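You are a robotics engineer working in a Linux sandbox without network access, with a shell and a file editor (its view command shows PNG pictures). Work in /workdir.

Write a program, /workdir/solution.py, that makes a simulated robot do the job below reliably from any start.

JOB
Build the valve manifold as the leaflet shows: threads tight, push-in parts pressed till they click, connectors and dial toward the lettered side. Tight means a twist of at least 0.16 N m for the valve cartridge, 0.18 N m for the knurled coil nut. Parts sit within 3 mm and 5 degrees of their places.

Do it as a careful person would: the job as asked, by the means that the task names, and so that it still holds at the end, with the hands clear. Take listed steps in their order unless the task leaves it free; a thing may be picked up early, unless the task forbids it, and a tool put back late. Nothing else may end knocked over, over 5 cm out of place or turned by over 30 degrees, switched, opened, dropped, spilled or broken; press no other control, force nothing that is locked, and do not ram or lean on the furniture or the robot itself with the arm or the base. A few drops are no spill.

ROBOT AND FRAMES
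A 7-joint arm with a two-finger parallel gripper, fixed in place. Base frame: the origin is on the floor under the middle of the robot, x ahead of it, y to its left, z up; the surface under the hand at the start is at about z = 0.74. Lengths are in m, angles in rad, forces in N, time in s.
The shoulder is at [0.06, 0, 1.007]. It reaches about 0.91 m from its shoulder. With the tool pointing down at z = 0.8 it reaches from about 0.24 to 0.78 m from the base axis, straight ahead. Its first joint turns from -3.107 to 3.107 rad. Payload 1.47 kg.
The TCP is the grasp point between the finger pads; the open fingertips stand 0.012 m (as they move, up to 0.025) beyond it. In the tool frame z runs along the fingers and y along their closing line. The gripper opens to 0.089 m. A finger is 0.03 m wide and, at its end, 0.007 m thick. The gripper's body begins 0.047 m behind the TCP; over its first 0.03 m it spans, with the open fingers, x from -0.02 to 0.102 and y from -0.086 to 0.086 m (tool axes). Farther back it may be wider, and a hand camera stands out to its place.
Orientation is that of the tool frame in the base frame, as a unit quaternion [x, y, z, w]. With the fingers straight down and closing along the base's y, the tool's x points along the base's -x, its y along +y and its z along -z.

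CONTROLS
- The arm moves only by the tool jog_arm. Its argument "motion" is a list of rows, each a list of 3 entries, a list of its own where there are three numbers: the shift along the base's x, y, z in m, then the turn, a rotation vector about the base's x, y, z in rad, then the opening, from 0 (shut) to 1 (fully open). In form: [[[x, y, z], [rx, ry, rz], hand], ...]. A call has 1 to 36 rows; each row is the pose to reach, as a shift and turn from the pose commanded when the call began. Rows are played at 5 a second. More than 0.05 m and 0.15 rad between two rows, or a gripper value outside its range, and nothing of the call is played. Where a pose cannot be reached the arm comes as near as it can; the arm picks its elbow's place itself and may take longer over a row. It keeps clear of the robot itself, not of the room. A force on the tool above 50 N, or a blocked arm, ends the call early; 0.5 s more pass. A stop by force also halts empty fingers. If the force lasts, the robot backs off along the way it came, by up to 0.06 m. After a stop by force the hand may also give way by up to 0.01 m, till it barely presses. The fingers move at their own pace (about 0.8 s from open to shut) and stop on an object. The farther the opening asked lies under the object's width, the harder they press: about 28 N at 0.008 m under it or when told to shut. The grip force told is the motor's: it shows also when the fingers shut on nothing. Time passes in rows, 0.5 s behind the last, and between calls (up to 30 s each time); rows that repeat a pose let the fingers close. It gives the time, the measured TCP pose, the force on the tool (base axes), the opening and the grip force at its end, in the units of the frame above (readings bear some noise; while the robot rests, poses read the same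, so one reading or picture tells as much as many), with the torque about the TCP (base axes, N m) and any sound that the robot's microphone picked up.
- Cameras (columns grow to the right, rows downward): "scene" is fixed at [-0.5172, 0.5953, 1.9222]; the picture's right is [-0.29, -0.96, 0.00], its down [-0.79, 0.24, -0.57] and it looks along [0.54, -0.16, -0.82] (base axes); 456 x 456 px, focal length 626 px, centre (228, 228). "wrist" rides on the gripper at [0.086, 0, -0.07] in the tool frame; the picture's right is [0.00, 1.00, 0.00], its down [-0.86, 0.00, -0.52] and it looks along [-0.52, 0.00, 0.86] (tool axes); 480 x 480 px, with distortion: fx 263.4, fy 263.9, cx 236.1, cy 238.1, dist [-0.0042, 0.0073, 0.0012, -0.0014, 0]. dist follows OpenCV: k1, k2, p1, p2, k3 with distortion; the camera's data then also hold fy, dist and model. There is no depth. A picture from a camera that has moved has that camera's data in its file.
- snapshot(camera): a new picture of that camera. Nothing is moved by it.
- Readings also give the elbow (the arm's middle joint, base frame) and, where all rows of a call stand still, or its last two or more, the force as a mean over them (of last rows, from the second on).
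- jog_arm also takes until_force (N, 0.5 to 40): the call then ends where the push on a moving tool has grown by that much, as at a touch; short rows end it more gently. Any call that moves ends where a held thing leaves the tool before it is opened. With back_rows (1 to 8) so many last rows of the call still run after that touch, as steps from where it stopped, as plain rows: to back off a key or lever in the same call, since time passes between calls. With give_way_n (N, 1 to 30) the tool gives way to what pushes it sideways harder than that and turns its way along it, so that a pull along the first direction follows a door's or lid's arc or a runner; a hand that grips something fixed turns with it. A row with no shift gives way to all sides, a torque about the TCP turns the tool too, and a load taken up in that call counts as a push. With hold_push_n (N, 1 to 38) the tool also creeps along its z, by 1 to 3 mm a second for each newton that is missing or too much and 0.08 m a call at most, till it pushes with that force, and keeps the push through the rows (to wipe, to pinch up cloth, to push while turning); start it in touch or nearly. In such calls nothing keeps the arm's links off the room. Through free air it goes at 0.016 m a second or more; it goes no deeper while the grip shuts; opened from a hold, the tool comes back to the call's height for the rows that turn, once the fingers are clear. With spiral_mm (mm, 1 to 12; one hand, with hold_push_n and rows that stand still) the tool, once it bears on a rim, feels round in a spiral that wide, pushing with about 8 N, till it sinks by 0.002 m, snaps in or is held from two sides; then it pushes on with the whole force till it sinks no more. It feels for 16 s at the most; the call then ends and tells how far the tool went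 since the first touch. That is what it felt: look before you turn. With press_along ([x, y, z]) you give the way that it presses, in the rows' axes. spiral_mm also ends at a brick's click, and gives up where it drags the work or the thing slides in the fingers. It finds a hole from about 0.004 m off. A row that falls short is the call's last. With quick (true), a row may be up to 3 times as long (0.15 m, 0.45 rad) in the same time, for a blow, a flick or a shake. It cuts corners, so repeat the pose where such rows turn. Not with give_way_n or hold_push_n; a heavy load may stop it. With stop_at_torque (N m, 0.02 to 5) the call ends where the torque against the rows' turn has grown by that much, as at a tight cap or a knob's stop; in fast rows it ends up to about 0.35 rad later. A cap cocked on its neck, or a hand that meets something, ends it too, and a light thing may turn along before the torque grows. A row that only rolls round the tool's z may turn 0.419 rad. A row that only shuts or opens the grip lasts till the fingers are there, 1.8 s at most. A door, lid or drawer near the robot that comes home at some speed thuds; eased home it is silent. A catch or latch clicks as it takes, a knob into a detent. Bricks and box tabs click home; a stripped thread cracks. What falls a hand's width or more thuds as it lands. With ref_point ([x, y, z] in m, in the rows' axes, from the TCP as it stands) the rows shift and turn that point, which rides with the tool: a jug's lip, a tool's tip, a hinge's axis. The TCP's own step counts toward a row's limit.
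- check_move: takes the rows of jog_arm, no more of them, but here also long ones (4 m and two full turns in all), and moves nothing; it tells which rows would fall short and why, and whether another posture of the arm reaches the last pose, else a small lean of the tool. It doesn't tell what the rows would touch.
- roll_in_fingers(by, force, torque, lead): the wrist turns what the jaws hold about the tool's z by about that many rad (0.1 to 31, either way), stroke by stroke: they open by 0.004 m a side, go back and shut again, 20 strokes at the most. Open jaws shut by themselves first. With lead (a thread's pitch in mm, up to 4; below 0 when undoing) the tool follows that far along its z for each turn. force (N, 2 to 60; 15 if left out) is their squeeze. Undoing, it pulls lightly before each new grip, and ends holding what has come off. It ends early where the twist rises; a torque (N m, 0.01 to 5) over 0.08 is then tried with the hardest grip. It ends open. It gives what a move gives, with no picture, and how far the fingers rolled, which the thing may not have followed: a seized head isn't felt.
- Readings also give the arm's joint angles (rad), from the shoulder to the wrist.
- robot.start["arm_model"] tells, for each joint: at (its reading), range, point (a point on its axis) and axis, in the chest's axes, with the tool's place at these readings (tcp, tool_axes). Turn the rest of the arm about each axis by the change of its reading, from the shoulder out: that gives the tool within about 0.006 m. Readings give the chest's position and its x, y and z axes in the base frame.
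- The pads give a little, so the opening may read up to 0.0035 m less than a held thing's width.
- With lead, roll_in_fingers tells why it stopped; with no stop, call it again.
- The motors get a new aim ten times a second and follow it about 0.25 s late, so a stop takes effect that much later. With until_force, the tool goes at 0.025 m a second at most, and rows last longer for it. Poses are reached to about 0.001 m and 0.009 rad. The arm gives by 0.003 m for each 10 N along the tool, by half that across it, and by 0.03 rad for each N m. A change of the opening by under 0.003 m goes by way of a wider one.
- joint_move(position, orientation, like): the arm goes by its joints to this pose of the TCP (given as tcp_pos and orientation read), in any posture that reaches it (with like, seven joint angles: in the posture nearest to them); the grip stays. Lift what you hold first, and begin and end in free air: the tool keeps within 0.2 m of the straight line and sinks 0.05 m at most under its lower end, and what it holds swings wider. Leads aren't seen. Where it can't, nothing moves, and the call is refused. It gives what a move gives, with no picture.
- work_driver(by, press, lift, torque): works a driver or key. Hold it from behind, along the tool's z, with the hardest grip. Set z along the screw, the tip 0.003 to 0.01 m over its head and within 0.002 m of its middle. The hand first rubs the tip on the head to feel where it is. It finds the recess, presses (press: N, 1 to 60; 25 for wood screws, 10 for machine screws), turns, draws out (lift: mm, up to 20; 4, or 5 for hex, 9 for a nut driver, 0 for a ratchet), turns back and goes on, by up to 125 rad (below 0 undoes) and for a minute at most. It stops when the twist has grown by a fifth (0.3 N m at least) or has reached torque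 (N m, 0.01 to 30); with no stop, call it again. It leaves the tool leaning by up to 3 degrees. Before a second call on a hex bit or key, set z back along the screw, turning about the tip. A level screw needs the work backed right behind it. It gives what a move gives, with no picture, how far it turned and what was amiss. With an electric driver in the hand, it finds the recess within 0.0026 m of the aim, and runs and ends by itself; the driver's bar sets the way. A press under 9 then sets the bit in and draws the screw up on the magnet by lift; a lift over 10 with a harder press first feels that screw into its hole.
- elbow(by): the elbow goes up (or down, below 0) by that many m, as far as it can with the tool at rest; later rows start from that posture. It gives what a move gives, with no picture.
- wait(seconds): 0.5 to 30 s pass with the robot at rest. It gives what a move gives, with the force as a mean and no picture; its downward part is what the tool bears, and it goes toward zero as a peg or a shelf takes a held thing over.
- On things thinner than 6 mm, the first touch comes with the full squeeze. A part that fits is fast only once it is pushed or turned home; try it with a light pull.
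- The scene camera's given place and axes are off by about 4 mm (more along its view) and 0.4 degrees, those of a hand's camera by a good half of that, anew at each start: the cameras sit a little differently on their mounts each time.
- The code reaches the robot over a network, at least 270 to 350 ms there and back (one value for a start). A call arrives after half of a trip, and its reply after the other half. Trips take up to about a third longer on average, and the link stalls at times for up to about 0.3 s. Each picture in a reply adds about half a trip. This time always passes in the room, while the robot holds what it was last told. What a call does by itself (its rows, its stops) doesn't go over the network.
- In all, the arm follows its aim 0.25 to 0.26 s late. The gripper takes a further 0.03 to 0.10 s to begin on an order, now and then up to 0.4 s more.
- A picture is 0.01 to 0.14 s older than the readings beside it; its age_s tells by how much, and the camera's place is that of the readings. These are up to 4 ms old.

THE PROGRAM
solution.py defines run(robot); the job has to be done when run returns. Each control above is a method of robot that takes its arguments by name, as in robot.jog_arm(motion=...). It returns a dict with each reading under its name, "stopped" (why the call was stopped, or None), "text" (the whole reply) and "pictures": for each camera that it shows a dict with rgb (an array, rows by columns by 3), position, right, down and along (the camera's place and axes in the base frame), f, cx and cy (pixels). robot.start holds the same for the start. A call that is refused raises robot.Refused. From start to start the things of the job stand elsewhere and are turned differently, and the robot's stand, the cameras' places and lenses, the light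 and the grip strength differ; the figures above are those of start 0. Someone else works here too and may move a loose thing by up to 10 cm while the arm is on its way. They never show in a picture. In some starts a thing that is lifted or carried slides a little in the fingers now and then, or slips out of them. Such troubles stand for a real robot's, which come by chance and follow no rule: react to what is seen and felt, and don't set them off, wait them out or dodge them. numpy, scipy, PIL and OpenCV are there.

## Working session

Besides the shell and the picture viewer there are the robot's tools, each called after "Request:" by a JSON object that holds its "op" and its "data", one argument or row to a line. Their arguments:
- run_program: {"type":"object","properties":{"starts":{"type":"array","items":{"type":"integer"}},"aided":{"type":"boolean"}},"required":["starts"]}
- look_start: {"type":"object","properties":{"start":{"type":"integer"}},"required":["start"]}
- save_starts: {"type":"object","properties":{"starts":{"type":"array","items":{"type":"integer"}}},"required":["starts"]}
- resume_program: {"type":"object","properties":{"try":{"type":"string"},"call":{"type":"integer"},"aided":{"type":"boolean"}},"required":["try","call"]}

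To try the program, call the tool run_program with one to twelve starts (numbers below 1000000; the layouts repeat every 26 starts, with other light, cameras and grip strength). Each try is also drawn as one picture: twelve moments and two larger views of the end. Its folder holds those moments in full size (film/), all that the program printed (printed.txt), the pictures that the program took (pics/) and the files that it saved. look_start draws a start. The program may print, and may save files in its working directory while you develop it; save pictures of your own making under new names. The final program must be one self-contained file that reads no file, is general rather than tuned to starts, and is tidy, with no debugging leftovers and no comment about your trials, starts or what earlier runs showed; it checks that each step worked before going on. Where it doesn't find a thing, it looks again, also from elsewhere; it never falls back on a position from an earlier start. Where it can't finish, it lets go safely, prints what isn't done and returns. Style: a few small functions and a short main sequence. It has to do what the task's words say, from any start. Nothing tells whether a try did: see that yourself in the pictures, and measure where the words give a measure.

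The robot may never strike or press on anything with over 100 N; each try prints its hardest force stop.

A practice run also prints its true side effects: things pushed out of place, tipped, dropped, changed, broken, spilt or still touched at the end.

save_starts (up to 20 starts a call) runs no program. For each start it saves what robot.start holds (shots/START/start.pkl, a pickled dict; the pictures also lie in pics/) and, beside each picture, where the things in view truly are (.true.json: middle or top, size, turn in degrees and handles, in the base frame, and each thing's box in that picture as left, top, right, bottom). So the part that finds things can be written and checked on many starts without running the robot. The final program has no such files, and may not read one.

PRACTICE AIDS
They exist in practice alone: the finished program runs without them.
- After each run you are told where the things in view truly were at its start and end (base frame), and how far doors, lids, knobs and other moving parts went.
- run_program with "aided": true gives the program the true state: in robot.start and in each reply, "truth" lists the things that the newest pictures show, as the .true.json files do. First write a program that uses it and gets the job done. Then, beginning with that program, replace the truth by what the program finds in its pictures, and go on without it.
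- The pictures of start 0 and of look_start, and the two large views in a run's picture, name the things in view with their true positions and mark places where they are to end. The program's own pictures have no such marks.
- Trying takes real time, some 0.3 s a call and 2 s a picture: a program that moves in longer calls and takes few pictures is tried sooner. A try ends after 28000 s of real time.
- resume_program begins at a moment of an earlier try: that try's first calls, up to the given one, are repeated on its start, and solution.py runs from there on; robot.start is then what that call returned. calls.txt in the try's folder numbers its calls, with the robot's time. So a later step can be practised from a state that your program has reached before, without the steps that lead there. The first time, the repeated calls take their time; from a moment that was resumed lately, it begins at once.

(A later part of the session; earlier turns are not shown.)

```bash
cd /workdir; cat dev/a_head.py dev/b_arm.py
```

```text
import itertools
import re
from collections import namedtuple

import cv2
import numpy as np
from scipy.optimize import least_squares
from scipy.spatial import ConvexHull, cKDTree
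from scipy.spatial.transform import Rotation

UP = np.array([0.0, 0.0, 1.0])
BENCH = 0.74                    # height of the bench
DECK = BENCH + 0.042            # height of the block's top
SHOULDER = np.array([0.06, 0.0, 1.007])
FULL_OPEN = 0.0887
HIGH = 0.93                     # height of the TCP on its way from place to place

# The block's bores as x, y, radius. Its x runs along the lettered side, its y away from it.
BORES = np.array([[-92, 0, 6.5], [-46, 0, 6.5], [0, 0, 6.5], [46, 0, 8], [92, 0, 8],
                  [-78, 62, 9.8], [-2, 62, 9.8], [78, 62, 6]]) / 1000


class Trouble(Exception):
    """A step did not work out, and can be tried again."""


class DeadEnd(Exception):
    """A step did not work out, and trying again would not help."""


# ---------------------------------------------------------------- geometry

def spin(vector):
    return cv2.Rodrigues(np.asarray(vector, float))[0]


def rotvec(matrix):
    return Rotation.from_matrix(matrix).as_rotvec()


def pose(position=(0, 0, 0), rotation=np.eye(3)):
    matrix = np.eye(4)
    matrix[:3, :3], matrix[:3, 3] = rotation, position
    return matrix


def flat_pose(x, y, z, yaw):
    return pose((x, y, z), spin(UP * yaw))


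def moved(frame, shift):
    return pose(shift) @ frame


def apply(frame, points):
    return np.asarray(points) @ frame[:3, :3].T + frame[:3, 3]


def distance(a, b):
    return np.linalg.norm(np.subtract(a, b), axis=-1)


def tool_pose(reply):
    return pose(reply["tcp_pos"], Rotation.from_quat(reply["orientation"]).as_matrix())


def wrap(angle):
    return (angle + np.pi) % (2 * np.pi) - np.pi


def heading(angle):
    return np.array([np.cos(angle), np.sin(angle), 0.0])


def yaw_of(frame):
    return np.arctan2(-frame[0, 1], frame[1, 1])


def bearing(point):
    return np.arctan2(point[1] - SHOULDER[1], point[0] - SHOULDER[0])


def reach_of(point):
    return distance(point[:2], SHOULDER[:2])


def around_robot(reach, turn, height):
    return SHOULDER * [1, 1, 0] + reach * heading(turn) + UP * height


def hand_axes(yaw, lean=0.0):
    """Fingers down with the camera toward yaw; a positive lean raises the camera's side."""
    return spin(UP * yaw) @ spin([0, -lean, 0]) @ np.diag([1.0, -1.0, -1.0])


# ---------------------------------------------------------------- arm

class Arm:
    """Moves the tool by absolute poses and keeps the latest readings."""

    def __init__(self, robot):
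        self.robot, self.model = robot, robot.start["arm_model"]
        self.chest = np.array(robot.start["chest position"])
        self.reply, self.aim = robot.start, tool_pose(robot.start)
        self.width = FULL_OPEN      # the opening asked for
        self.load = 0.0             # the width of what is held
        self.clicked = False

    @property
    def tool(self):
        return tool_pose(self.reply)

    def chain(self, angles):
        """The tool's pose and the joints' points and axes at these joint angles."""
        frame, points, axes = pose(self.chest), [], []
        for point, axis, turn in zip(self.model["point"], self.model["axis"], angles - self.model["at"]):
            points.append(apply(frame, point))
            axes.append(frame[:3, :3] @ axis)
            rotation = spin(np.multiply(axis, turn))
            frame = frame @ pose(point - rotation @ point, rotation)
        tool = frame @ pose(self.model["tcp"], np.transpose(self.model["tool_axes"]))
        return tool, np.array(points), np.array(axes)

    def posture(self, goal):
        """Joint angles for this pose with the elbow up, or None if it is not in easy reach."""
        wrist = apply(goal, (0, 0, -0.247))
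        if not 0.17 < reach_of(wrist) < 0.78:
            return None
        toward = bearing(wrist)
        angles = np.array([toward, 0.4, 0, 1.8, 0, 0.9, wrap(toward - yaw_of(goal) + np.pi)])
        free = [0, 1, 3, 4, 5, 6]
        for _ in range(25):
            tool, points, axes = self.chain(angles)
            error = np.r_[goal[:3, 3] - tool[:3, 3], cv2.Rodrigues(goal[:3, :3] @ tool[:3, :3].T)[0].ravel()]
            if np.abs(error).max() < 1e-3:
                angles[6] = wrap(angles[6])
                low, high = np.transpose(self.model["range"])
                easy = np.all((angles > low + 0.15) & (angles < high - 0.15)) and 0.42 < angles[3] < 2.9
                return angles if easy and abs(angles[5]) > 0.2 else None
            jacobian = np.vstack([np.cross(axes, tool[:3, 3] - points).T, axes.T])[:, free]
            step = np.linalg.solve(jacobian.T @ jacobian + 1e-4 * np.eye(6), jacobian.T @ error)
            angles[free] += step * min(1, 0.4 / np.abs(step).max())
        return None

    def note(self, reply, goal=None):
        """Takes in a move's reply; the goal is given where the move was to end there."""
        short = reply["stopped"] or any("out of reach" in key for key in reply)
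        self.reply = reply
        self.aim = self.tool if short or goal is None else goal
        self.clicked |= "snap" in str(reply.get("heard"))
        if self.load and (reply["opening"] < self.load - 0.004 or "left" in (reply["stopped"] or "")):
            self.load = 0.0
            width = self.note(self.robot.wait(seconds=1.5))["opening"]
            self.load = width if width > 0.005 else 0.0
            raise Trouble("the part slipped in the fingers")
        return reply

    def jog(self, goal, step=0.04, rest=0, **feel):
        """Goes straight to the goal in rows of this step, then rests for some rows."""
        shift, turn = goal[:3, 3] - self.aim[:3, 3], rotvec(goal[:3, :3] @ self.aim[:3, :3].T)
        count = int(np.clip(np.ceil(max(np.linalg.norm(shift) / step, np.linalg.norm(turn) / 0.13)), 1, 36 - rest))
        shares = np.minimum(np.arange(1, count + rest + 1) / count, 1)
        rows = [[(shift * s).tolist(), (turn * s).tolist(), self.width / FULL_OPEN] for s in shares]
        return self.note(self.robot.jog_arm(motion=rows, **feel), None if "hold_push_n" in feel else goal)

    def bend(self, goal, angles):
        """Goes to the goal by the joints, in a posture like these angles; goes straight if that is refused."""
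        position, orientation = goal[:3, 3].tolist(), Rotation.from_matrix(goal[:3, :3]).as_quat().tolist()
        try:
            return self.note(self.robot.joint_move(position=position, orientation=orientation,
                                                   like=angles.tolist()), goal)
        except self.robot.Refused:
            return self.jog(goal)

    def go(self, goal, move=jog, **how):
        """Goes through free air to the goal, and checks that it got there."""
        if "left" in (move(self, goal, **how)["stopped"] or ""):       # this tells of a part lost before
            move(self, goal, **how)
        if self.reply["stopped"] or distance(self.tool[:3, 3], goal[:3, 3]) > 0.012:
            raise Trouble("a move fell short")

    def grip(self, width):
        self.width, self.load = min(width, FULL_OPEN), 0.0
        return self.jog(self.aim)["opening"]

    def rise(self, by):
        """Goes up out of a touch, which may have left the tool a little beside its aim."""
        self.go(moved(self.aim, UP * by), step=0.02, rest=1)
        self.aim = pose(self.tool[:3, 3], self.aim[:3, :3])

    def above(self, goal):
        return self.tool[2, 3] - goal[2, 3]

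    def feel_to(self, goal, force=5.0, step=0.005):
        """Goes to the goal or till it touches; tells how far above the goal it ended."""
        self.jog(goal, step, until_force=force)
        return self.above(goal)

    def push(self, force):
        """Pushes along the fingers with this force, and gives way sideways so as to cock nothing."""
        self.jog(self.aim, rest=7, hold_push_n=force, give_way_n=1.5)

    def roll(self, by, torque):
        """Screws what is between the fingers on, and ends open; tells why it stopped, if it did."""
        self.load = 0.0
        reply = self.note(self.robot.roll_in_fingers(by=by, lead=np.sign(by) * 1.5, torque=torque))
        self.width = reply["opening"]
        return reply["stopped"] or ""

    def picture(self, camera="wrist"):
        return self.robot.snapshot(camera=camera)["pictures"][camera]

    def swing(self, goal):
        """Goes to a high goal by the joints, which also brings the elbow back up; a long way is taken in stages."""
        start, end = np.array(self.reply["joint angles"]), self.posture(goal)
        if end is None:
            raise Trouble("a place is out of reach")
        count = int(np.abs((end - start)[[0, 4, 5]] / (0.9, 0.7, 0.7)).max()) + 1
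        for angles in np.linspace(start, end, count + 1)[1:]:
            self.go(goal if np.allclose(angles, end) else lifted(self.chain(angles)[0]), Arm.bend, angles=angles)

    def travel(self, goal):
        """Goes up, in toward the robot, round, out and down to the goal; a goal close by is reached more directly."""
        def through(*stages):
            for stage in stages:
                if np.abs(stage - self.aim).max() > 0.004 and (stage is goal or np.abs(stage - goal).max() > 0.004):
                    self.go(stage, rest=int(stage is goal))

        turn = np.linalg.norm(rotvec(goal[:3, :3] @ self.aim[:3, :3].T))
        if distance(goal[:2, 3], self.aim[:2, 3]) > 0.12 or turn > 0.3:
            through(lifted(self.aim), drawn_in(self.aim))
            self.swing(drawn_in(goal))
        through(lifted(self.aim), lifted(goal), goal)


def lifted(tool):
    """The pose raised to where the hand and its load pass over everything on the bench."""
    return moved(tool, UP * max(0.0, HIGH + 0.04 * np.hypot(*tool[:2, 2]) - tool[2, 3]))


def drawn_in(tool):
    """The lifted pose, drawn in so far that the hand passes in front of the leaflet."""
    return moved(lifted(tool), -heading(bearing(tool[:3, 3])) * max(0.0, reach_of(tool[:3, 3]) - 0.6))
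```

```bash
cd /workdir; cat dev/f_plan.py dev/g_cell.py
```

```text
# ---------------------------------------------------------------- planning grasps

TURNS = np.arange(24) * np.pi / 12
ROUND = np.array([heading(turn) for turn in TURNS])
ALONG_X, ALONG_Y, ALONG_Z = ROUND[::12], ROUND[6::12], np.array([UP, -UP])

# Where a part can be held: the two ends of the line that the pads meet, the width (all in mm) and the
# directions in which the fingers can close. A part is fitted by its first grip.
GRIPS = {
    "strainer": [((0, 0, 4), (0, 0, 18), 16.4, ROUND)],
    "poppet": [((0, 0, 7), (0, 0, 22), 13.6, ROUND)],
    "cartridge": [((0, 0, 31), (0, 0, 58), 14, ROUND), ((0, 0, 17), (0, 0, 29), 30, ROUND),
                  ((-3, 0, 0), (3, 0, 76), 76, ALONG_Z), ((0, 0, 2), (0, 0, 16), 18, ROUND)],
    "bung": [((0, 0, 10), (0, 0, 24), 20.8, ROUND)],
    "stopper": [((0, 0, 9), (0, 0, 23), 18.8, ROUND)],
    "coil": [((0, 0, 18), (0, 0, 40), 38, ROUND)],
    "nut": [((0, 0, 1), (0, 0, 15), 28, ROUND)],
    "connector": [((0, 0, 6), (0, 0, 26), 26, ALONG_Y), ((0, 0, 6), (0, 0, 26), 26, ALONG_X),
                  ((0, 0, 6), (0, 0, 26), 36, ROUND)],
    "gauge": [((-10, 0, 44), (10, 0, 44), 43, ALONG_Y), ((0, 0, 34), (0, 0, 58), 21, ALONG_X),
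              ((-4, 0, 0), (4, 0, 66), 66, ALONG_Z)],
}
LEANS = (0, 0.2, -0.2, 0.4, -0.44, -0.52, -0.6, 0.6, 0.8, 0.97, 1.05, 1.13)

Plan = namedtuple("Plan", "thing grasp width opening goal")


def grasps(thing, step=None):
    """Ways to hold the thing, or for a step those by which it can be fitted.

    Each is a tool pose at the middle of the grip, the grip's width, the shifts from that pose at which the
    pads have enough of the thing, and the cost of each shift.
    """
    for rank, (start, end, width, closings) in enumerate(GRIPS[thing.kind][:1 if step else None]):
        line, width = apply(thing.frame, np.linspace(start, end, 15) / 1000), width / 1000
        middle = line.mean(0)
        if step:
            offsets = [0] if step.torque else np.arange(-9, 10, 3), [(start[2] + end[2]) / 2 - 1000 * step.tips]
        else:
            offsets = np.arange(-9, 10, 3), np.arange(-3, 20, 1.5)
        across, depth = np.reshape(np.meshgrid(*offsets), (2, -1)) / 1000
        shifts = np.c_[across, 0 * depth, depth - tip_reach(width)]
        for closing in closings @ thing.frame[:3, :3].T:
            yaw = np.arctan2(closing[0], -closing[1])
            for lean in LEANS[:1 if step else None] if abs(closing[2]) < 0.17 else ():
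                axes = hand_axes(yaw, lean)
                x, _, z = ((line - middle) @ axes).T[..., None]
                holds = (np.clip((depth - z) / 0.005, 0, 1) * (np.abs(across - x) < 0.014)).mean(0)
                costs = (rank + abs(lean) + 0.1 * abs(wrap(yaw - bearing(middle))) + 60 * np.abs(across)
                         + 10 * depth - 3 * holds)
                yield pose(middle, axes), width, shifts[holds > 0.3], costs[holds > 0.3]


def clear(points, tool, boxes, shifts=np.zeros((1, 3)), margin=0.0):
    """For each shift of the tool along its own axes, whether its boxes are clear of the bench and the points."""
    lowest = (box_corners(boxes) @ tool[2, :3]).min() + tool[2, 3]
    free = lowest + shifts @ tool[2, :3] > BENCH + 0.0015
    local = (points - tool[:3, 3]) @ tool[:3, :3]
    local = local[np.abs(local[:, 1]) < boxes[:, 1, 1].max()]
    for low, high in boxes + [[-margin, 0, 0], [margin, 0, 0]]:
        if free.any():
            near = local[((local > low + shifts.min(0)) & (local < high + shifts.max(0))).all(1), None] - shifts[free]
            free[free] = ~((near > low) & (near < high)).all(2).any(0)
    return free


class Planner:
    """Finds poses in which the hand is in reach and clear of the bench and of these things."""

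    def __init__(self, arm, things):
        self.arm, self.reached = arm, {}
        self.tree = cKDTree(np.vstack([thing.skin() for thing in things]))

    def around(self, tool):
        """The points of the things that the hand may meet at about this pose."""
        lists = self.tree.query_ball_point(apply(tool, [(0, 0, -0.03), (0, 0, -0.21)]), 0.16)
        return self.tree.data[lists[0] + lists[1]]

    def in_reach(self, tool):
        """Whether the arm can travel to this pose."""
        key = tuple(np.round(tool[:3] / (0.05, 0.05, 0.05, 0.01)).ravel())
        if key not in self.reached:
            stages = [tool, lifted(tool), drawn_in(tool)]
            postures = list(itertools.takewhile(lambda angles: angles is not None, map(self.arm.posture, stages)))
            boxes = hand_boxes(0.04) + [[-0.01], [0.01]]
            self.reached[key] = (len(postures) == 3 and np.abs(np.diff(postures, axis=0)[:, 4::2]).max() < 0.7
                                 and reach_of(apply(stages[2], (0, 0, -0.25))) < 0.66
                                 and all(clear(self.around(at), at, boxes) for at in np.linspace(*stages[1:], 4)))
        return self.reached[key]

    def move(self, thing, goals, step=None, plays=(0.006, 0.003)):
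        """A plan to bring the thing to one of these poses, with as much play round the fingers as can be had."""
        carries, own = np.reshape(goals, (-1, 4, 4)) @ np.linalg.inv(thing.frame), thing.skin()
        for play in plays:
            options = []
            for grasp, width, shifts, costs in grasps(thing, step):
                tools, boxes = carries @ grasp, hand_boxes(width + 0.003, play)
                fair = np.flatnonzero((np.abs(tools[:, 2, 1]) < 0.05) & (tools[:, 2, 2] < -0.4))
                if not len(fair) or not len(shifts):
                    continue
                if (free := clear(np.vstack([own, self.around(grasp)]), grasp, boxes, shifts, 0.6 * play)).any():
                    fair = sorted(fair, key=lambda i: -tools[i, :3, 0] @ heading(bearing(tools[i, :3, 3])))
                    options.append((costs[free], shifts[free], grasp, width, boxes, fair))
            for costs, shifts, grasp, width, boxes, fair in sorted(options, key=lambda option: option[0].min()):
                for index in fair if self.in_reach(grasp @ pose(shifts[costs.argmin()])) else ():
                    tool = carries[index] @ grasp
                    if not clear(own[:0], tool, boxes, shifts).any():
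                        break
                    free = clear(self.around(tool), tool, boxes, shifts, 0.6 * play)
                    shift = pose(shifts[np.where(free, costs, np.inf).argmin()])
                    if free.any() and self.in_reach(tool @ shift) and self.in_reach(grasp @ shift):
                        return Plan(thing, grasp @ shift, width, width + 0.003 + 2 * play, goals[index])
        return None

    def free_spots(self, outline, near, radius):
        """Roomy places well inside the bench and in easy reach, the best first."""
        span = np.arange(-0.6, 0.6, 0.02)
        spots = grid(pose(SHOULDER * [1, 1, 0]), span, span).reshape(-1, 3)[:, :2]
        edges = ConvexHull(outline[:, :2]).equations
        spots = spots[((spots @ edges[:, :2].T + edges[:, 2]).max(1) < -0.07)
                      & (np.abs(distance(spots, SHOULDER[:2]) - 0.47) < 0.13)]
        room = cKDTree(self.tree.data[:, :2]).query(spots)[0] - radius
        chosen = []
        for index in np.argsort(0.05 * distance(spots, near[:2]) - np.minimum(room, 0.08)):
            if room[index] > 0.02 and all(distance(spots[index], spot) > 0.07 for spot in chosen):
                chosen.append(spots[index])
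        return chosen[:8]

    def rearrange(self, thing, outline):
        """A plan to stand the thing up at a free spot, or else to lay it down where that can be done next."""
        def poses(rest, spots):
            yaws = TURNS[4:21:2] if thing.upright else TURNS[::2]     # what stands ends with its front not outward
            return [resting(thing.kind, rest, *spot, bearing(spot) + yaw).frame for spot in spots for yaw in yaws]

        spots = self.free_spots(outline, thing.middle, thing.shape.radius)
        plan = self.move(thing, poses(np.eye(3), spots))
        inverted = thing.frame[2, 2] < -0.9
        rest = thing.shape.rests[-1 if thing.kind == "coil" else 1] if inverted else thing.frame[:3, :3]
        for spot in () if plan or thing.upright else spots:
            beds = [bed for bed in poses(rest, [spot])
                    if self.move(Thing(thing.kind, bed), poses(np.eye(3), [spot]), plays=[0.009])]
            rolls = [bed[:3, :3] @ spin(UP * turn) for bed in beds for turn in TURNS[:None if inverted else 1]]
            if plan := self.move(thing, [resting(thing.kind, roll, *spot, 0).frame for roll in rolls]):
                break
        return plan

    def drag(self, thing):
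        """Two poses of the shut fingers: on the thing's top, and drawn from there toward more room."""
        def room(way):
            gaps = [self.tree.query(skin + way * length)[0].min() for length in (0.005, 0.01, 0.02, 0.04)]
            return np.minimum(gaps, 0.03).sum() - 0.3 * abs(reach_of(top + way * 0.04) - 0.5)

        skin = thing.skin()
        top = skin[skin[:, 2] > skin[:, 2].max() - 0.001].mean(0)
        shift = 0.04 * max(ROUND, key=room)
        for lean, turn in itertools.product(LEANS, TURNS):
            axes = hand_axes(bearing(top) + turn, lean)
            tools = [pose(point - axes[:, 2] * tip_reach(0), axes) for point in (top, top + shift)]
            if all(clear(self.around(tool), tool, hand_boxes(0, 0.002)) and self.in_reach(tool) for tool in tools):
                return tools
        raise Trouble(f"the fingers cannot get at the {thing.kind}")

    def look_pose(self, point, side):
        """A pose from which the hand camera has a close view of the point from about this side."""
        outward, boxes = bearing(point), hand_boxes(FULL_OPEN) + [[-0.015], [0.015]]
        for turn, away, lean in itertools.product((0, 0.4, -0.4), (0.11, 0.15, 0.2), (0, 0.25, 0.5, 0.75, -0.25)):
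            axes = spin(heading(outward - np.pi / 2) * lean) @ hand_axes(side + turn)
            tool = pose(point - away * axes[:, 2], axes)
            if self.in_reach(tool) and clear(self.around(tool), tool, boxes):
                return tool
        return None

# ---------------------------------------------------------------- knowing the bench

class Cell:
    """What is known of the bench and the things on it."""

    def __init__(self, arm):
        self.arm, self.mount = arm, np.zeros(6)
        self.outline, self.block, self.edges, self.held = np.zeros((0, 3)), None, None, None
        self.furniture, self.loose, self.fitted = [], [], []

    def things(self, *but):
        return [thing for thing in self.furniture + self.loose + self.fitted if thing not in but]

    def planner(self, *but):
        return Planner(self.arm, self.things(*but))

    def look(self, tool):
        self.arm.travel(tool)
        return Sight(self.arm.picture(), self.arm.reply, self.mount)

    def look_closely(self, tool):
        return self.look(tool).kept_to(self.outline)

    def look_over(self, point, yaw):
        """A sight with the fingers pointing down at this point, or at the nearest one in reach."""
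        for inward in sorted(np.arange(-0.1, 0.4, 0.02), key=abs):
            tool = pose(point - inward * heading(bearing(point)), hand_axes(yaw))
            if reach_of(tool[:3, 3]) < 0.6 and self.arm.posture(tool) is not None:
                return self.look(tool)
        raise Trouble("a place is out of reach")

    def look_at_block(self, block, turn=0.0):
        """A sight of the block's top, from over its far side if there is no turn."""
        return self.look_over(apply(block, (0, 0.031 - 0.045 * np.cos(turn), 0.15)), yaw_of(block) + np.pi / 2 + turn)

    def find_block(self):
        """The block's rough pose, from looks along the bench that begin at its middle."""
        scene = View(self.arm.picture("scene"))
        blue = scene.on_plane(np.argwhere(bench_pixels(log_shades(scene.rgb)))[:, ::-1], BENCH)
        middle = bearing(blue[distance(blue, SHOULDER) < 0.85].mean(0))
        for radius, turn in itertools.product((0.5, 0.59, 0.36), (0, 0.4, -0.4, 0.8, -0.8, 1.2, -1.2)):
            sight = self.look_over(around_robot(radius, middle + turn, 1.03), middle + turn)
            if (block := match_bores(dark_spots(sight))) is not None:
                return block
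        raise Trouble("the block is not found")

    def sweep(self, block, radius=None):
        """Sights of the whole bench, from along a line through the block or from an arc round the robot."""
        if radius is None:
            return [self.look_over(apply(block, (x, 0.02, 0.24)), yaw_of(block) + np.pi)
                    for x in np.linspace(-0.54, 0.45, 7)]
        turns = yaw_of(block) + np.pi / 2 + np.linspace(-1.0, 0.8, 8)
        return [self.look_over(around_robot(radius, turn, 1.03), turn - np.pi / 2) for turn in turns]

    def survey(self):
        """Measures the block's pose and the camera's mounting, and finds all things on the bench."""
        block = self.find_block()
        sights = [self.look_at_block(block, turn) for turn in (-np.pi / 2, 0, np.pi / 2)] + self.sweep(block)
        block, self.mount, error = calibrate(sights, block)
        if error > 0.4:
            raise Trouble("the views of the block do not agree")
        self.block, self.outline = Thing("block", block), bench_outline(sights[3:], self.outline)
        self.edges = edge_offsets(sights[1], block, 0.0025)[0]
        sights = [sight.kept_to(self.outline) for sight in sights]
        self.furniture = [self.block] + discover(sights, [self.block], ("rack", "leaflet"), SHOULDER, 1.0, least=0.006)
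        self.loose = discover(sights, self.furniture, PARTS, SHOULDER, 0.95)

    def follow_block(self):
        """Looks where the block is now, and takes the fitted parts along; gives the move that it has made."""
        start = self.block.frame
        for _ in range(3):
            sight = self.look_at_block(self.block.frame).kept_to(self.outline)
            frame = follow_edges(sight, self.block.frame, self.edges)
            block = refit(self.block, [sight], self.furniture[1:], 0.032) if frame is None else Thing("block", frame)
            if block is None:
                raise Trouble("the block is not found")
            move = block.frame @ np.linalg.inv(self.block.frame)
            self.fitted = [Thing(thing.kind, move @ thing.frame) for thing in self.fitted]
            self.block = self.furniture[0] = block
            if frame is not None:
                break
        return self.block.frame @ np.linalg.inv(start)

    def search(self, radius=None):
        """Looks the bench over anew, and the tops of the block and the rack."""
        sights = self.sweep(self.block.frame, radius)
        self.outline, self.loose = bench_outline(sights, self.outline), []
        sights = [sight.kept_to(self.outline) for sight in sights]
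        for support in [None] + [thing for thing in self.furniture if thing.kind != "leaflet"]:
            self.loose += discover(sights, self.things(), PARTS, SHOULDER, 0.95, support=support)

    def inspect(self, thing):
        """Renews what is known around a loose thing by close looks from two sides; gives those sights."""
        planner, level = self.planner(), thing.skin()[:, 2].min()
        walls = np.vstack([other.skin() for other in self.furniture if other.kind != "leaflet"])
        x, y, _ = thing.middle - walls[distance(walls, thing.middle).argmin()]
        tools = [planner.look_pose(thing.middle, np.arctan2(y, x) + turn) for turn in (-0.8, 0.8)]
        sights = [self.look_closely(tool) for tool in tools if tool is not None]
        for index, other in enumerate(self.loose):
            if distance(other.middle, thing.middle) < 0.15:
                self.loose[index] = other is not thing and refit(other, sights, self.things(other)) or other
        self.loose.remove(thing)
        support = next((other for other in self.furniture if abs(other.skin()[:, 2].max() - level) < 0.003), None)
        self.loose += discover(sights, self.things(), PARTS, thing.middle, 0.13, support=support)
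        return sights

    def find(self, kind):
        """A loose part of this kind that has just been seen from close by, and the sights of it."""
        searches = [0.59, 0.42, None, 0.52]
        for _ in range(12):
            while not (parts := [thing for thing in self.loose if thing.kind == kind]):
                if not searches:
                    raise DeadEnd(f"no {kind} is found")
                self.search(searches.pop(0))
            guess = min(parts, key=lambda part: distance(part.middle, self.block.middle) + (not part.upright))
            sights = self.inspect(guess)
            for part in self.loose:
                if part.kind == kind and part not in parts and distance(part.middle, guess.middle) < 0.015:
                    return part, sights
        raise Trouble(f"no {kind} is seen well")
```

```bash
cd /workdir; cat dev/log.py dev/lg.sh; cat dev/a_i_shapes.py
```

```text
import pickle, time, sys, traceback
SKIP=('stopped','text','clock','tcp_pos','orientation','ft_force','torque','opening','gripper_force','joint angles','elbow','chest position','chest axes','pictures','truth',"joints allow a turn about the tool's z of")
LOGF=open('log.txt','w'); REC=[]; STATE={}
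def L(*a): print(*a,file=LOGF,flush=True)
def callers(n=4,skip=2):
    f=sys._getframe(skip); names=[]
    while f and len(names)<n and f.f_code.co_name not in('run','<module>','persist'):
        if not f.f_code.co_name.startswith(('w_','<')): names.append(f.f_code.co_name)
        f=f.f_back
    return '<'.join(names)
def desc(t): return t and '%s(%.4f %.4f %.3f yaw %.0f tilt %.0f)'%(t.kind,*t.middle,np.degrees(yaw_of(t.frame)),np.degrees(np.arccos(np.clip(t.frame[2,2],-1,1))))
def wrapped(owner,name):
    def deco(w):
        old=owner[name] if isinstance(owner,dict) else getattr(owner,name)
        def w_new(*a,**k): return w(old,*a,**k)
        owner.__setitem__(name,w_new) if isinstance(owner,dict) else setattr(owner,name,w_new)
    return deco
G=globals()
@wrapped(Arm,'note')
def w_note(old,arm,l,goal=None):
    STATE['n']=STATE.get('n',0)+1
    extra={k:v for k,v in l.items() if k not in SKIP and not k.startswith(('stopped in','stops so'))}
    t=tool_pose(l); g=t if goal is None else goal; e=t[:3,3]-g[:3,3]; r=rotvec(t[:3,:3]@g[:3,:3].T)
    L('  #%d %6.1f'%(STATE['n'],l['clock']),callers(),l['tcp_pos'],'e','%.1f %.1f %.1f'%tuple(e*1000),'r %.0f %.0f %.0f'%tuple(r*1000),'F',extra.pop('mean force',l['ft_force']),'T',l['torque'],'w',l['opening'],l['gripper_force'],(l['stopped'] or '').split('; the commanded')[0],extra or '')
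    return old(arm,l,goal)
@wrapped(Arm,'picture')
def w_picture(old,arm,camera='wrist'):
    STATE['n']=STATE.get('n',0)+1
    r=arm.robot.snapshot(camera=camera); p=r['pictures'][camera]; c=STATE.get('cell')
    REC.append(dict(n=STATE['n'],who=callers(),camera=camera,pic={k:v for k,v in p.items() if k!='rgb'},reply={k:v for k,v in arm.reply.items() if k not in('pictures','truth')},truth=r.get('truth'),step=STATE.get('step'),hold=STATE.get('hold'),
        things=c and [(t.kind,t.frame) for t in c.things()]))
    STATE['truth']=r.get('truth'); L('  #%d picture'%STATE['n'],callers())
    return p
def versus(t):
    c=[u for u in STATE.get('truth') or [] if u['name'].endswith(t.kind)]
    if not c: return ''
    u=min(c,key=lambda u:distance(u['centre'],t.middle))
    return 'true %s yaw %s tilt %s err %.1f %.1f'%(u['centre'],u['yaw'],u['tilt'],*(1000*(t.middle-u['centre'])[:2]))
@wrapped(Cell,'survey')
def w_survey(old,cell):
    STATE['cell']=cell; t=time.process_time(); old(cell)
    L('SURVEY cpu %.0f'%(time.process_time()-t),(cell.mount*1000).round(1),*map(desc,cell.furniture))
    for t in cell.loose: L('    ',desc(t),versus(t))
    have=sorted(t.kind for t in cell.loose); want=sorted(s.kind for s in STEPS for b in s.bores)
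    if have!=want: print('survey differs',[k for k in set(have+want) if have.count(k)>want.count(k)],'lack',[k for k in set(have+want) if have.count(k)<want.count(k)])
@wrapped(Cell,'search')
def w_search(old,cell,*a):
    old(cell,*a); L('SEARCH',*map(desc,cell.loose))
@wrapped(Cell,'inspect')
def w_inspect(old,cell,thing):
    r=old(cell,thing); L('INSPECT',desc(thing),len(r),'->',*[desc(t)+' '+versus(t) for t in cell.loose if distance(t.middle,thing.middle)<.03]); return r
@wrapped(G,'calibrate')
def w_cal(old,*a):
    r=old(*a); L('CAL',r[0][:2,3],np.degrees(yaw_of(r[0])),r[2]); return r
@wrapped(G,'pick')
def w_pick(old,cell,plan,*a):
    L('PICK',desc(plan.thing),'width',plan.width,'play %.3f'%((plan.opening-plan.width-.003)/2),'lean %.2f'%np.arcsin(plan.grasp[2,0]),'to',desc(Thing(plan.thing.kind,plan.goal)))
    STATE['hold']=None; old(cell,plan,*a); STATE['hold']=tool_for(cell,np.eye(4))
@wrapped(G,'put_down')
def w_put(old,cell,frame):
    print('put down',desc(cell.held.thing),STATE['n']); L('PUT',desc(Thing(cell.held.thing.kind,frame))); return old(cell,frame)
@wrapped(Cell,'follow_block')
def w_follow(old,cell):
    b=cell.block.frame; r=old(cell); rel=np.linalg.inv(b)@cell.block.frame
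    L('BLOCK moved %.1f %.1f %.2f'%(*rel[:2,3]*1000,np.degrees(yaw_of(rel))),desc(cell.block),versus(cell.block)); return r
@wrapped(G,'feel_in')
def w_feel(old,arm,step,seat):
    arm.picture(); return old(arm,step,seat)
@wrapped(G,'drag')
def w_drag(old,cell,part):
    print('drag',desc(part),STATE['n']); L('DRAG',desc(part)); return old(cell,part)
@wrapped(G,'standing_proud')
def w_proud(old,*a,**k):
    r=old(*a,**k); L('PROUD %.1f'%(1000*r)); return r
@wrapped(G,'fit')
def w_fit(old,cell,step,bore):
    STATE['step']=(step.kind,bore); L('FIT',step.kind,bore); t=time.process_time()
    try: old(cell,step,bore)
    except Exception as e:
        L('TROUBLE',e); print(step.kind,bore,'#',STATE['n'],end=' '); raise
    L('DONE',step.kind,bore,'cpu %.1f'%(time.process_time()-t))
@wrapped(G,'run')
def w_run(old,robot):
    try: old(robot)
    finally:
        c=STATE.get('cell')
        pickle.dump(dict(rec=REC,mount=c and c.mount,outline=c and c.outline,model=robot.start['arm_model']),open('rec.pkl','wb'))
        import resource; print('clock',c and c.arm.reply['clock'],'calls',STATE.get('n'),'MB',resource.getrusage(0).ru_maxrss//1000,'cpu %.0f'%time.process_time())
#!/bin/bash
# lg.sh run from to
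awk -v a=$2 -v b=$3 '/^  #/{n=substr($1,2)+0} n>=a&&n<=b' /workdir/runs/$1/log.txt | sed -e 's/ r [-0-9]* [-0-9]* [-0-9]* F/ F/; s/T \[[^]]*\] //; s/the force on the tool changed by as much as was asked/FORCE/; s/stopped in row/row/; s/jog<//; s/go<through<//' | cut -c1-${4:-210}

# ---------------------------------------------------------------- shapes

BLUE, RED, GREEN, BRASS, GAUZE, BLACK, GREY, STEEL, CREAM, BAND, ORANGE = range(11)    # BLUE is the bench's


def rod(radius, low, high, sides=16):
    """Corners of a rod along z, from measures in mm."""
    turns = np.arange(sides) * 2 * np.pi / sides
    return np.array([[radius * np.cos(t), radius * np.sin(t), z] for z in {low, high} for t in turns]) / 1000


def box(xs, ys, zs):
    """Points on the edges of a box, from its limits in mm."""
    lines = [np.linspace(a, b, 2 + int(abs(b - a) // 40)) for a, b in (xs, ys, zs)]
    return np.array([p for p in itertools.product(*lines)
                     if sum(v in (line[0], line[-1]) for v, line in zip(p, lines)) >= 2]) / 1000


def dial(radius, back, front):
    """A round of the gauge's case, whose dial looks along x."""
    return rod(radius, back, front, 24)[:, [2, 0, 1]] + [0, 0, 0.044]


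def skin(corners, gap=0.003):
    """Points all over the outside of a convex solid."""
    points = []
    for a, b, c in corners[ConvexHull(corners).simplices]:
        count = int(max(np.linalg.norm(b - a), np.linalg.norm(c - a), np.linalg.norm(c - b)) / gap) + 2
        i, j = np.triu_indices(count)
        points.append(a + np.outer(i, b - a) / (count - 1) + np.outer(count - 1 - j, c - a) / (count - 1))
    points = np.vstack(points)
    return points[np.unique(np.round(points / gap * 1.3), axis=0, return_index=True)[1]]


class Shape:
    """Convex solids as (colour, corners, marks...); a mark is a flat patch (colour, corners) on its solid.

    The origin is at the middle of the foot. The rests are the ways in which the thing can lie,
    as (tilt, turn about its own axis) in degrees.
    """

    def __init__(self, *solids, rests=((0, 0),), gap=0.003):
        self.solids = solids
        self.corners = np.vstack([solid[1] for solid in solids])
        self.middles = np.array([solid[1].mean(0) for solid in solids])
        self.middle = (self.corners.min(0) + self.corners.max(0)) / 2
        self.radius = np.linalg.norm(self.corners - self.middle, axis=1).max()
        self.skin = np.vstack([skin(solid[1], gap) for solid in solids])
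        self.rests = [spin([0, np.radians(tilt), 0]) @ spin(UP * np.radians(turn)) for tilt, turn in rests]


ANY_WAY = ((0, 0), (90, 0), (180, 0))
SHAPES = {
    "block": Shape((STEEL, box((-114, 114), (-20, 88), (-42, 0)),
                    *[(BLACK, rod(1000 * r, 0, 0) + [x, y, 0]) for x, y, r in BORES]), gap=0.004),
    "rack": Shape((GREY, box((-134, 134), (-60, 60), (0, 24)), (CREAM, box((-134, 134), (-60, 60), (24, 24)))),
                  gap=0.004),
    "leaflet": Shape((CREAM, np.vstack([box((-212, 212), (-2, 2), (0, 302)) @ spin([0.47, 0, 0]),
                                        box((-212, 212), (0, 180), (0, 1))])), gap=0.008),
    "strainer": Shape((GAUZE, rod(8, 0, 16)), (BRASS, rod(8.2, 16, 18), (GAUZE, rod(5.5, 18, 18))), rests=ANY_WAY),
    "poppet": Shape((STEEL, rod(5.8, 0, 3)), (BLACK, rod(6.5, 3, 5.5)), (STEEL, rod(6.8, 5.5, 22)), rests=ANY_WAY),
    "cartridge": Shape((STEEL, rod(8.5, 0, 3.5)), (BLACK, rod(9, 3.5, 6)), (STEEL, rod(9, 6, 17)),
                       (BRASS, rod(15, 17, 29, 6)), (STEEL, rod(7, 29, 67)), (STEEL, rod(4, 67, 76)),
                       rests=((0, 0), (99, 90))),
    "bung": Shape((BRASS, rod(7, 0, 3)), (BLACK, rod(7.5, 3, 5.5)), (BRASS, rod(7.3, 5.5, 10)),
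                  (BRASS, rod(10.4, 10, 24)), rests=ANY_WAY),
    "stopper": Shape((RED, rod(5.7, 0, 9)), (RED, rod(9.4, 9, 23)), rests=ANY_WAY),
    "coil": Shape((BLACK, rod(19, 0, 19, 24)), (BAND, rod(19, 19, 32, 24)), (BLACK, rod(18.7, 32, 40, 24)),
                  (BLACK, box((13, 48), (-14, 14), (0, 16))), (STEEL, box((30, 39), (-6.5, 6.5), (16, 26))),
                  rests=((0, 0), (180, 0), (90, 80), (90, -80))),
    "nut": Shape((GREEN, rod(14, 0, 15, 20), (BLACK, rod(4.5, 15, 15)), (BLACK, rod(4.5, 0, 0))),
                 rests=((0, 0), (90, 0))),
    "connector": Shape((GREY, box((-13, 13), (-13, 13), (0, 26)),
                        *[(ORANGE, box((x, x), (-11, 11), (16, 20))) for x in (-13, 13)]),
                       (BLACK, rod(7.3, 26, 35)), rests=((0, 0), (90, 0), (90, 90), (180, 0))),
    "gauge": Shape((BRASS, rod(5, 0, 12)), (BRASS, rod(8, 12, 23, 6)),
                   (BLACK, dial(22, -10.5, 10.5), (CREAM, dial(19.5, 10.5, 10.5))),
                   rests=((0, 0), (90, 180), (90, 0), (67, 90), (67, -90))),
}


class Thing:
    def __init__(self, kind, frame):
        self.kind, self.shape, self.frame = kind, SHAPES[kind], frame
        self.middle = apply(frame, self.shape.middle)
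        self.upright = frame[2, 2] > 0.98

    def skin(self):
        return apply(self.frame, self.shape.skin)

    def nudged(self, shift, turn=0.0):
        """The thing shifted, and turned about the upright through its middle."""
        rotation = spin(UP * turn)
        return Thing(self.kind, pose(self.middle + shift - rotation @ self.middle, rotation) @ self.frame)

    def hides(self, point, eye):
        skin = self.skin()
        nearest = skin[np.linalg.norm(skin - point, axis=1).argmin()]
        return self.kind == "leaflet" or (nearest - point) @ (eye - nearest) > 0


def resting(kind, rest, x, y, yaw, level=BENCH):
    """The thing lying in this way on a surface, with its middle over x, y."""
    shape, rotation = SHAPES[kind], spin(UP * yaw) @ rest
    middle = rotation @ shape.middle
    return Thing(kind, pose((x - middle[0], y - middle[1], level - (shape.corners @ rotation[2]).min()), rotation))


def tip_reach(width):
    """How far the fingertips stand beyond the TCP at this opening."""
    return np.sqrt(0.055 ** 2 - (width / 2 - 0.009) ** 2) - 0.030


def hand_boxes(width, play=0.0):
    """Fingers, links, body, camera and wrist as boxes (low, high) in the tool frame; the fingers may open by play."""
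    inner, outer, tip = width / 2, width / 2 + play, tip_reach(width)
    finger = np.array([[(-0.015, inner, -0.047), (0.015, outer + 0.008, tip)],
                       [(-0.015, inner, -0.047), (0.015, outer + 0.016, tip - 0.005)],
                       [(-0.019, inner, -0.047), (0.019, outer + 0.036, tip - 0.043)]])
    other = finger.copy()
    other[..., 1] = -finger[:, ::-1, 1]
    side = max(0.054, outer + 0.042)
    return np.vstack([finger, other, [[(-0.020, -side, -0.100), (0.030, side, -0.047)],
                                      [(-0.042, -0.054, -0.160), (0.042, 0.054, -0.077)],
                                      [(0.000, -0.030, -0.160), (0.104, 0.030, -0.044)],
                                      [(-0.060, -0.060, -0.310), (0.060, 0.060, -0.160)]]])


def box_corners(boxes):
    return np.array([list(itertools.product(*np.transpose(limits))) for limits in boxes])
```

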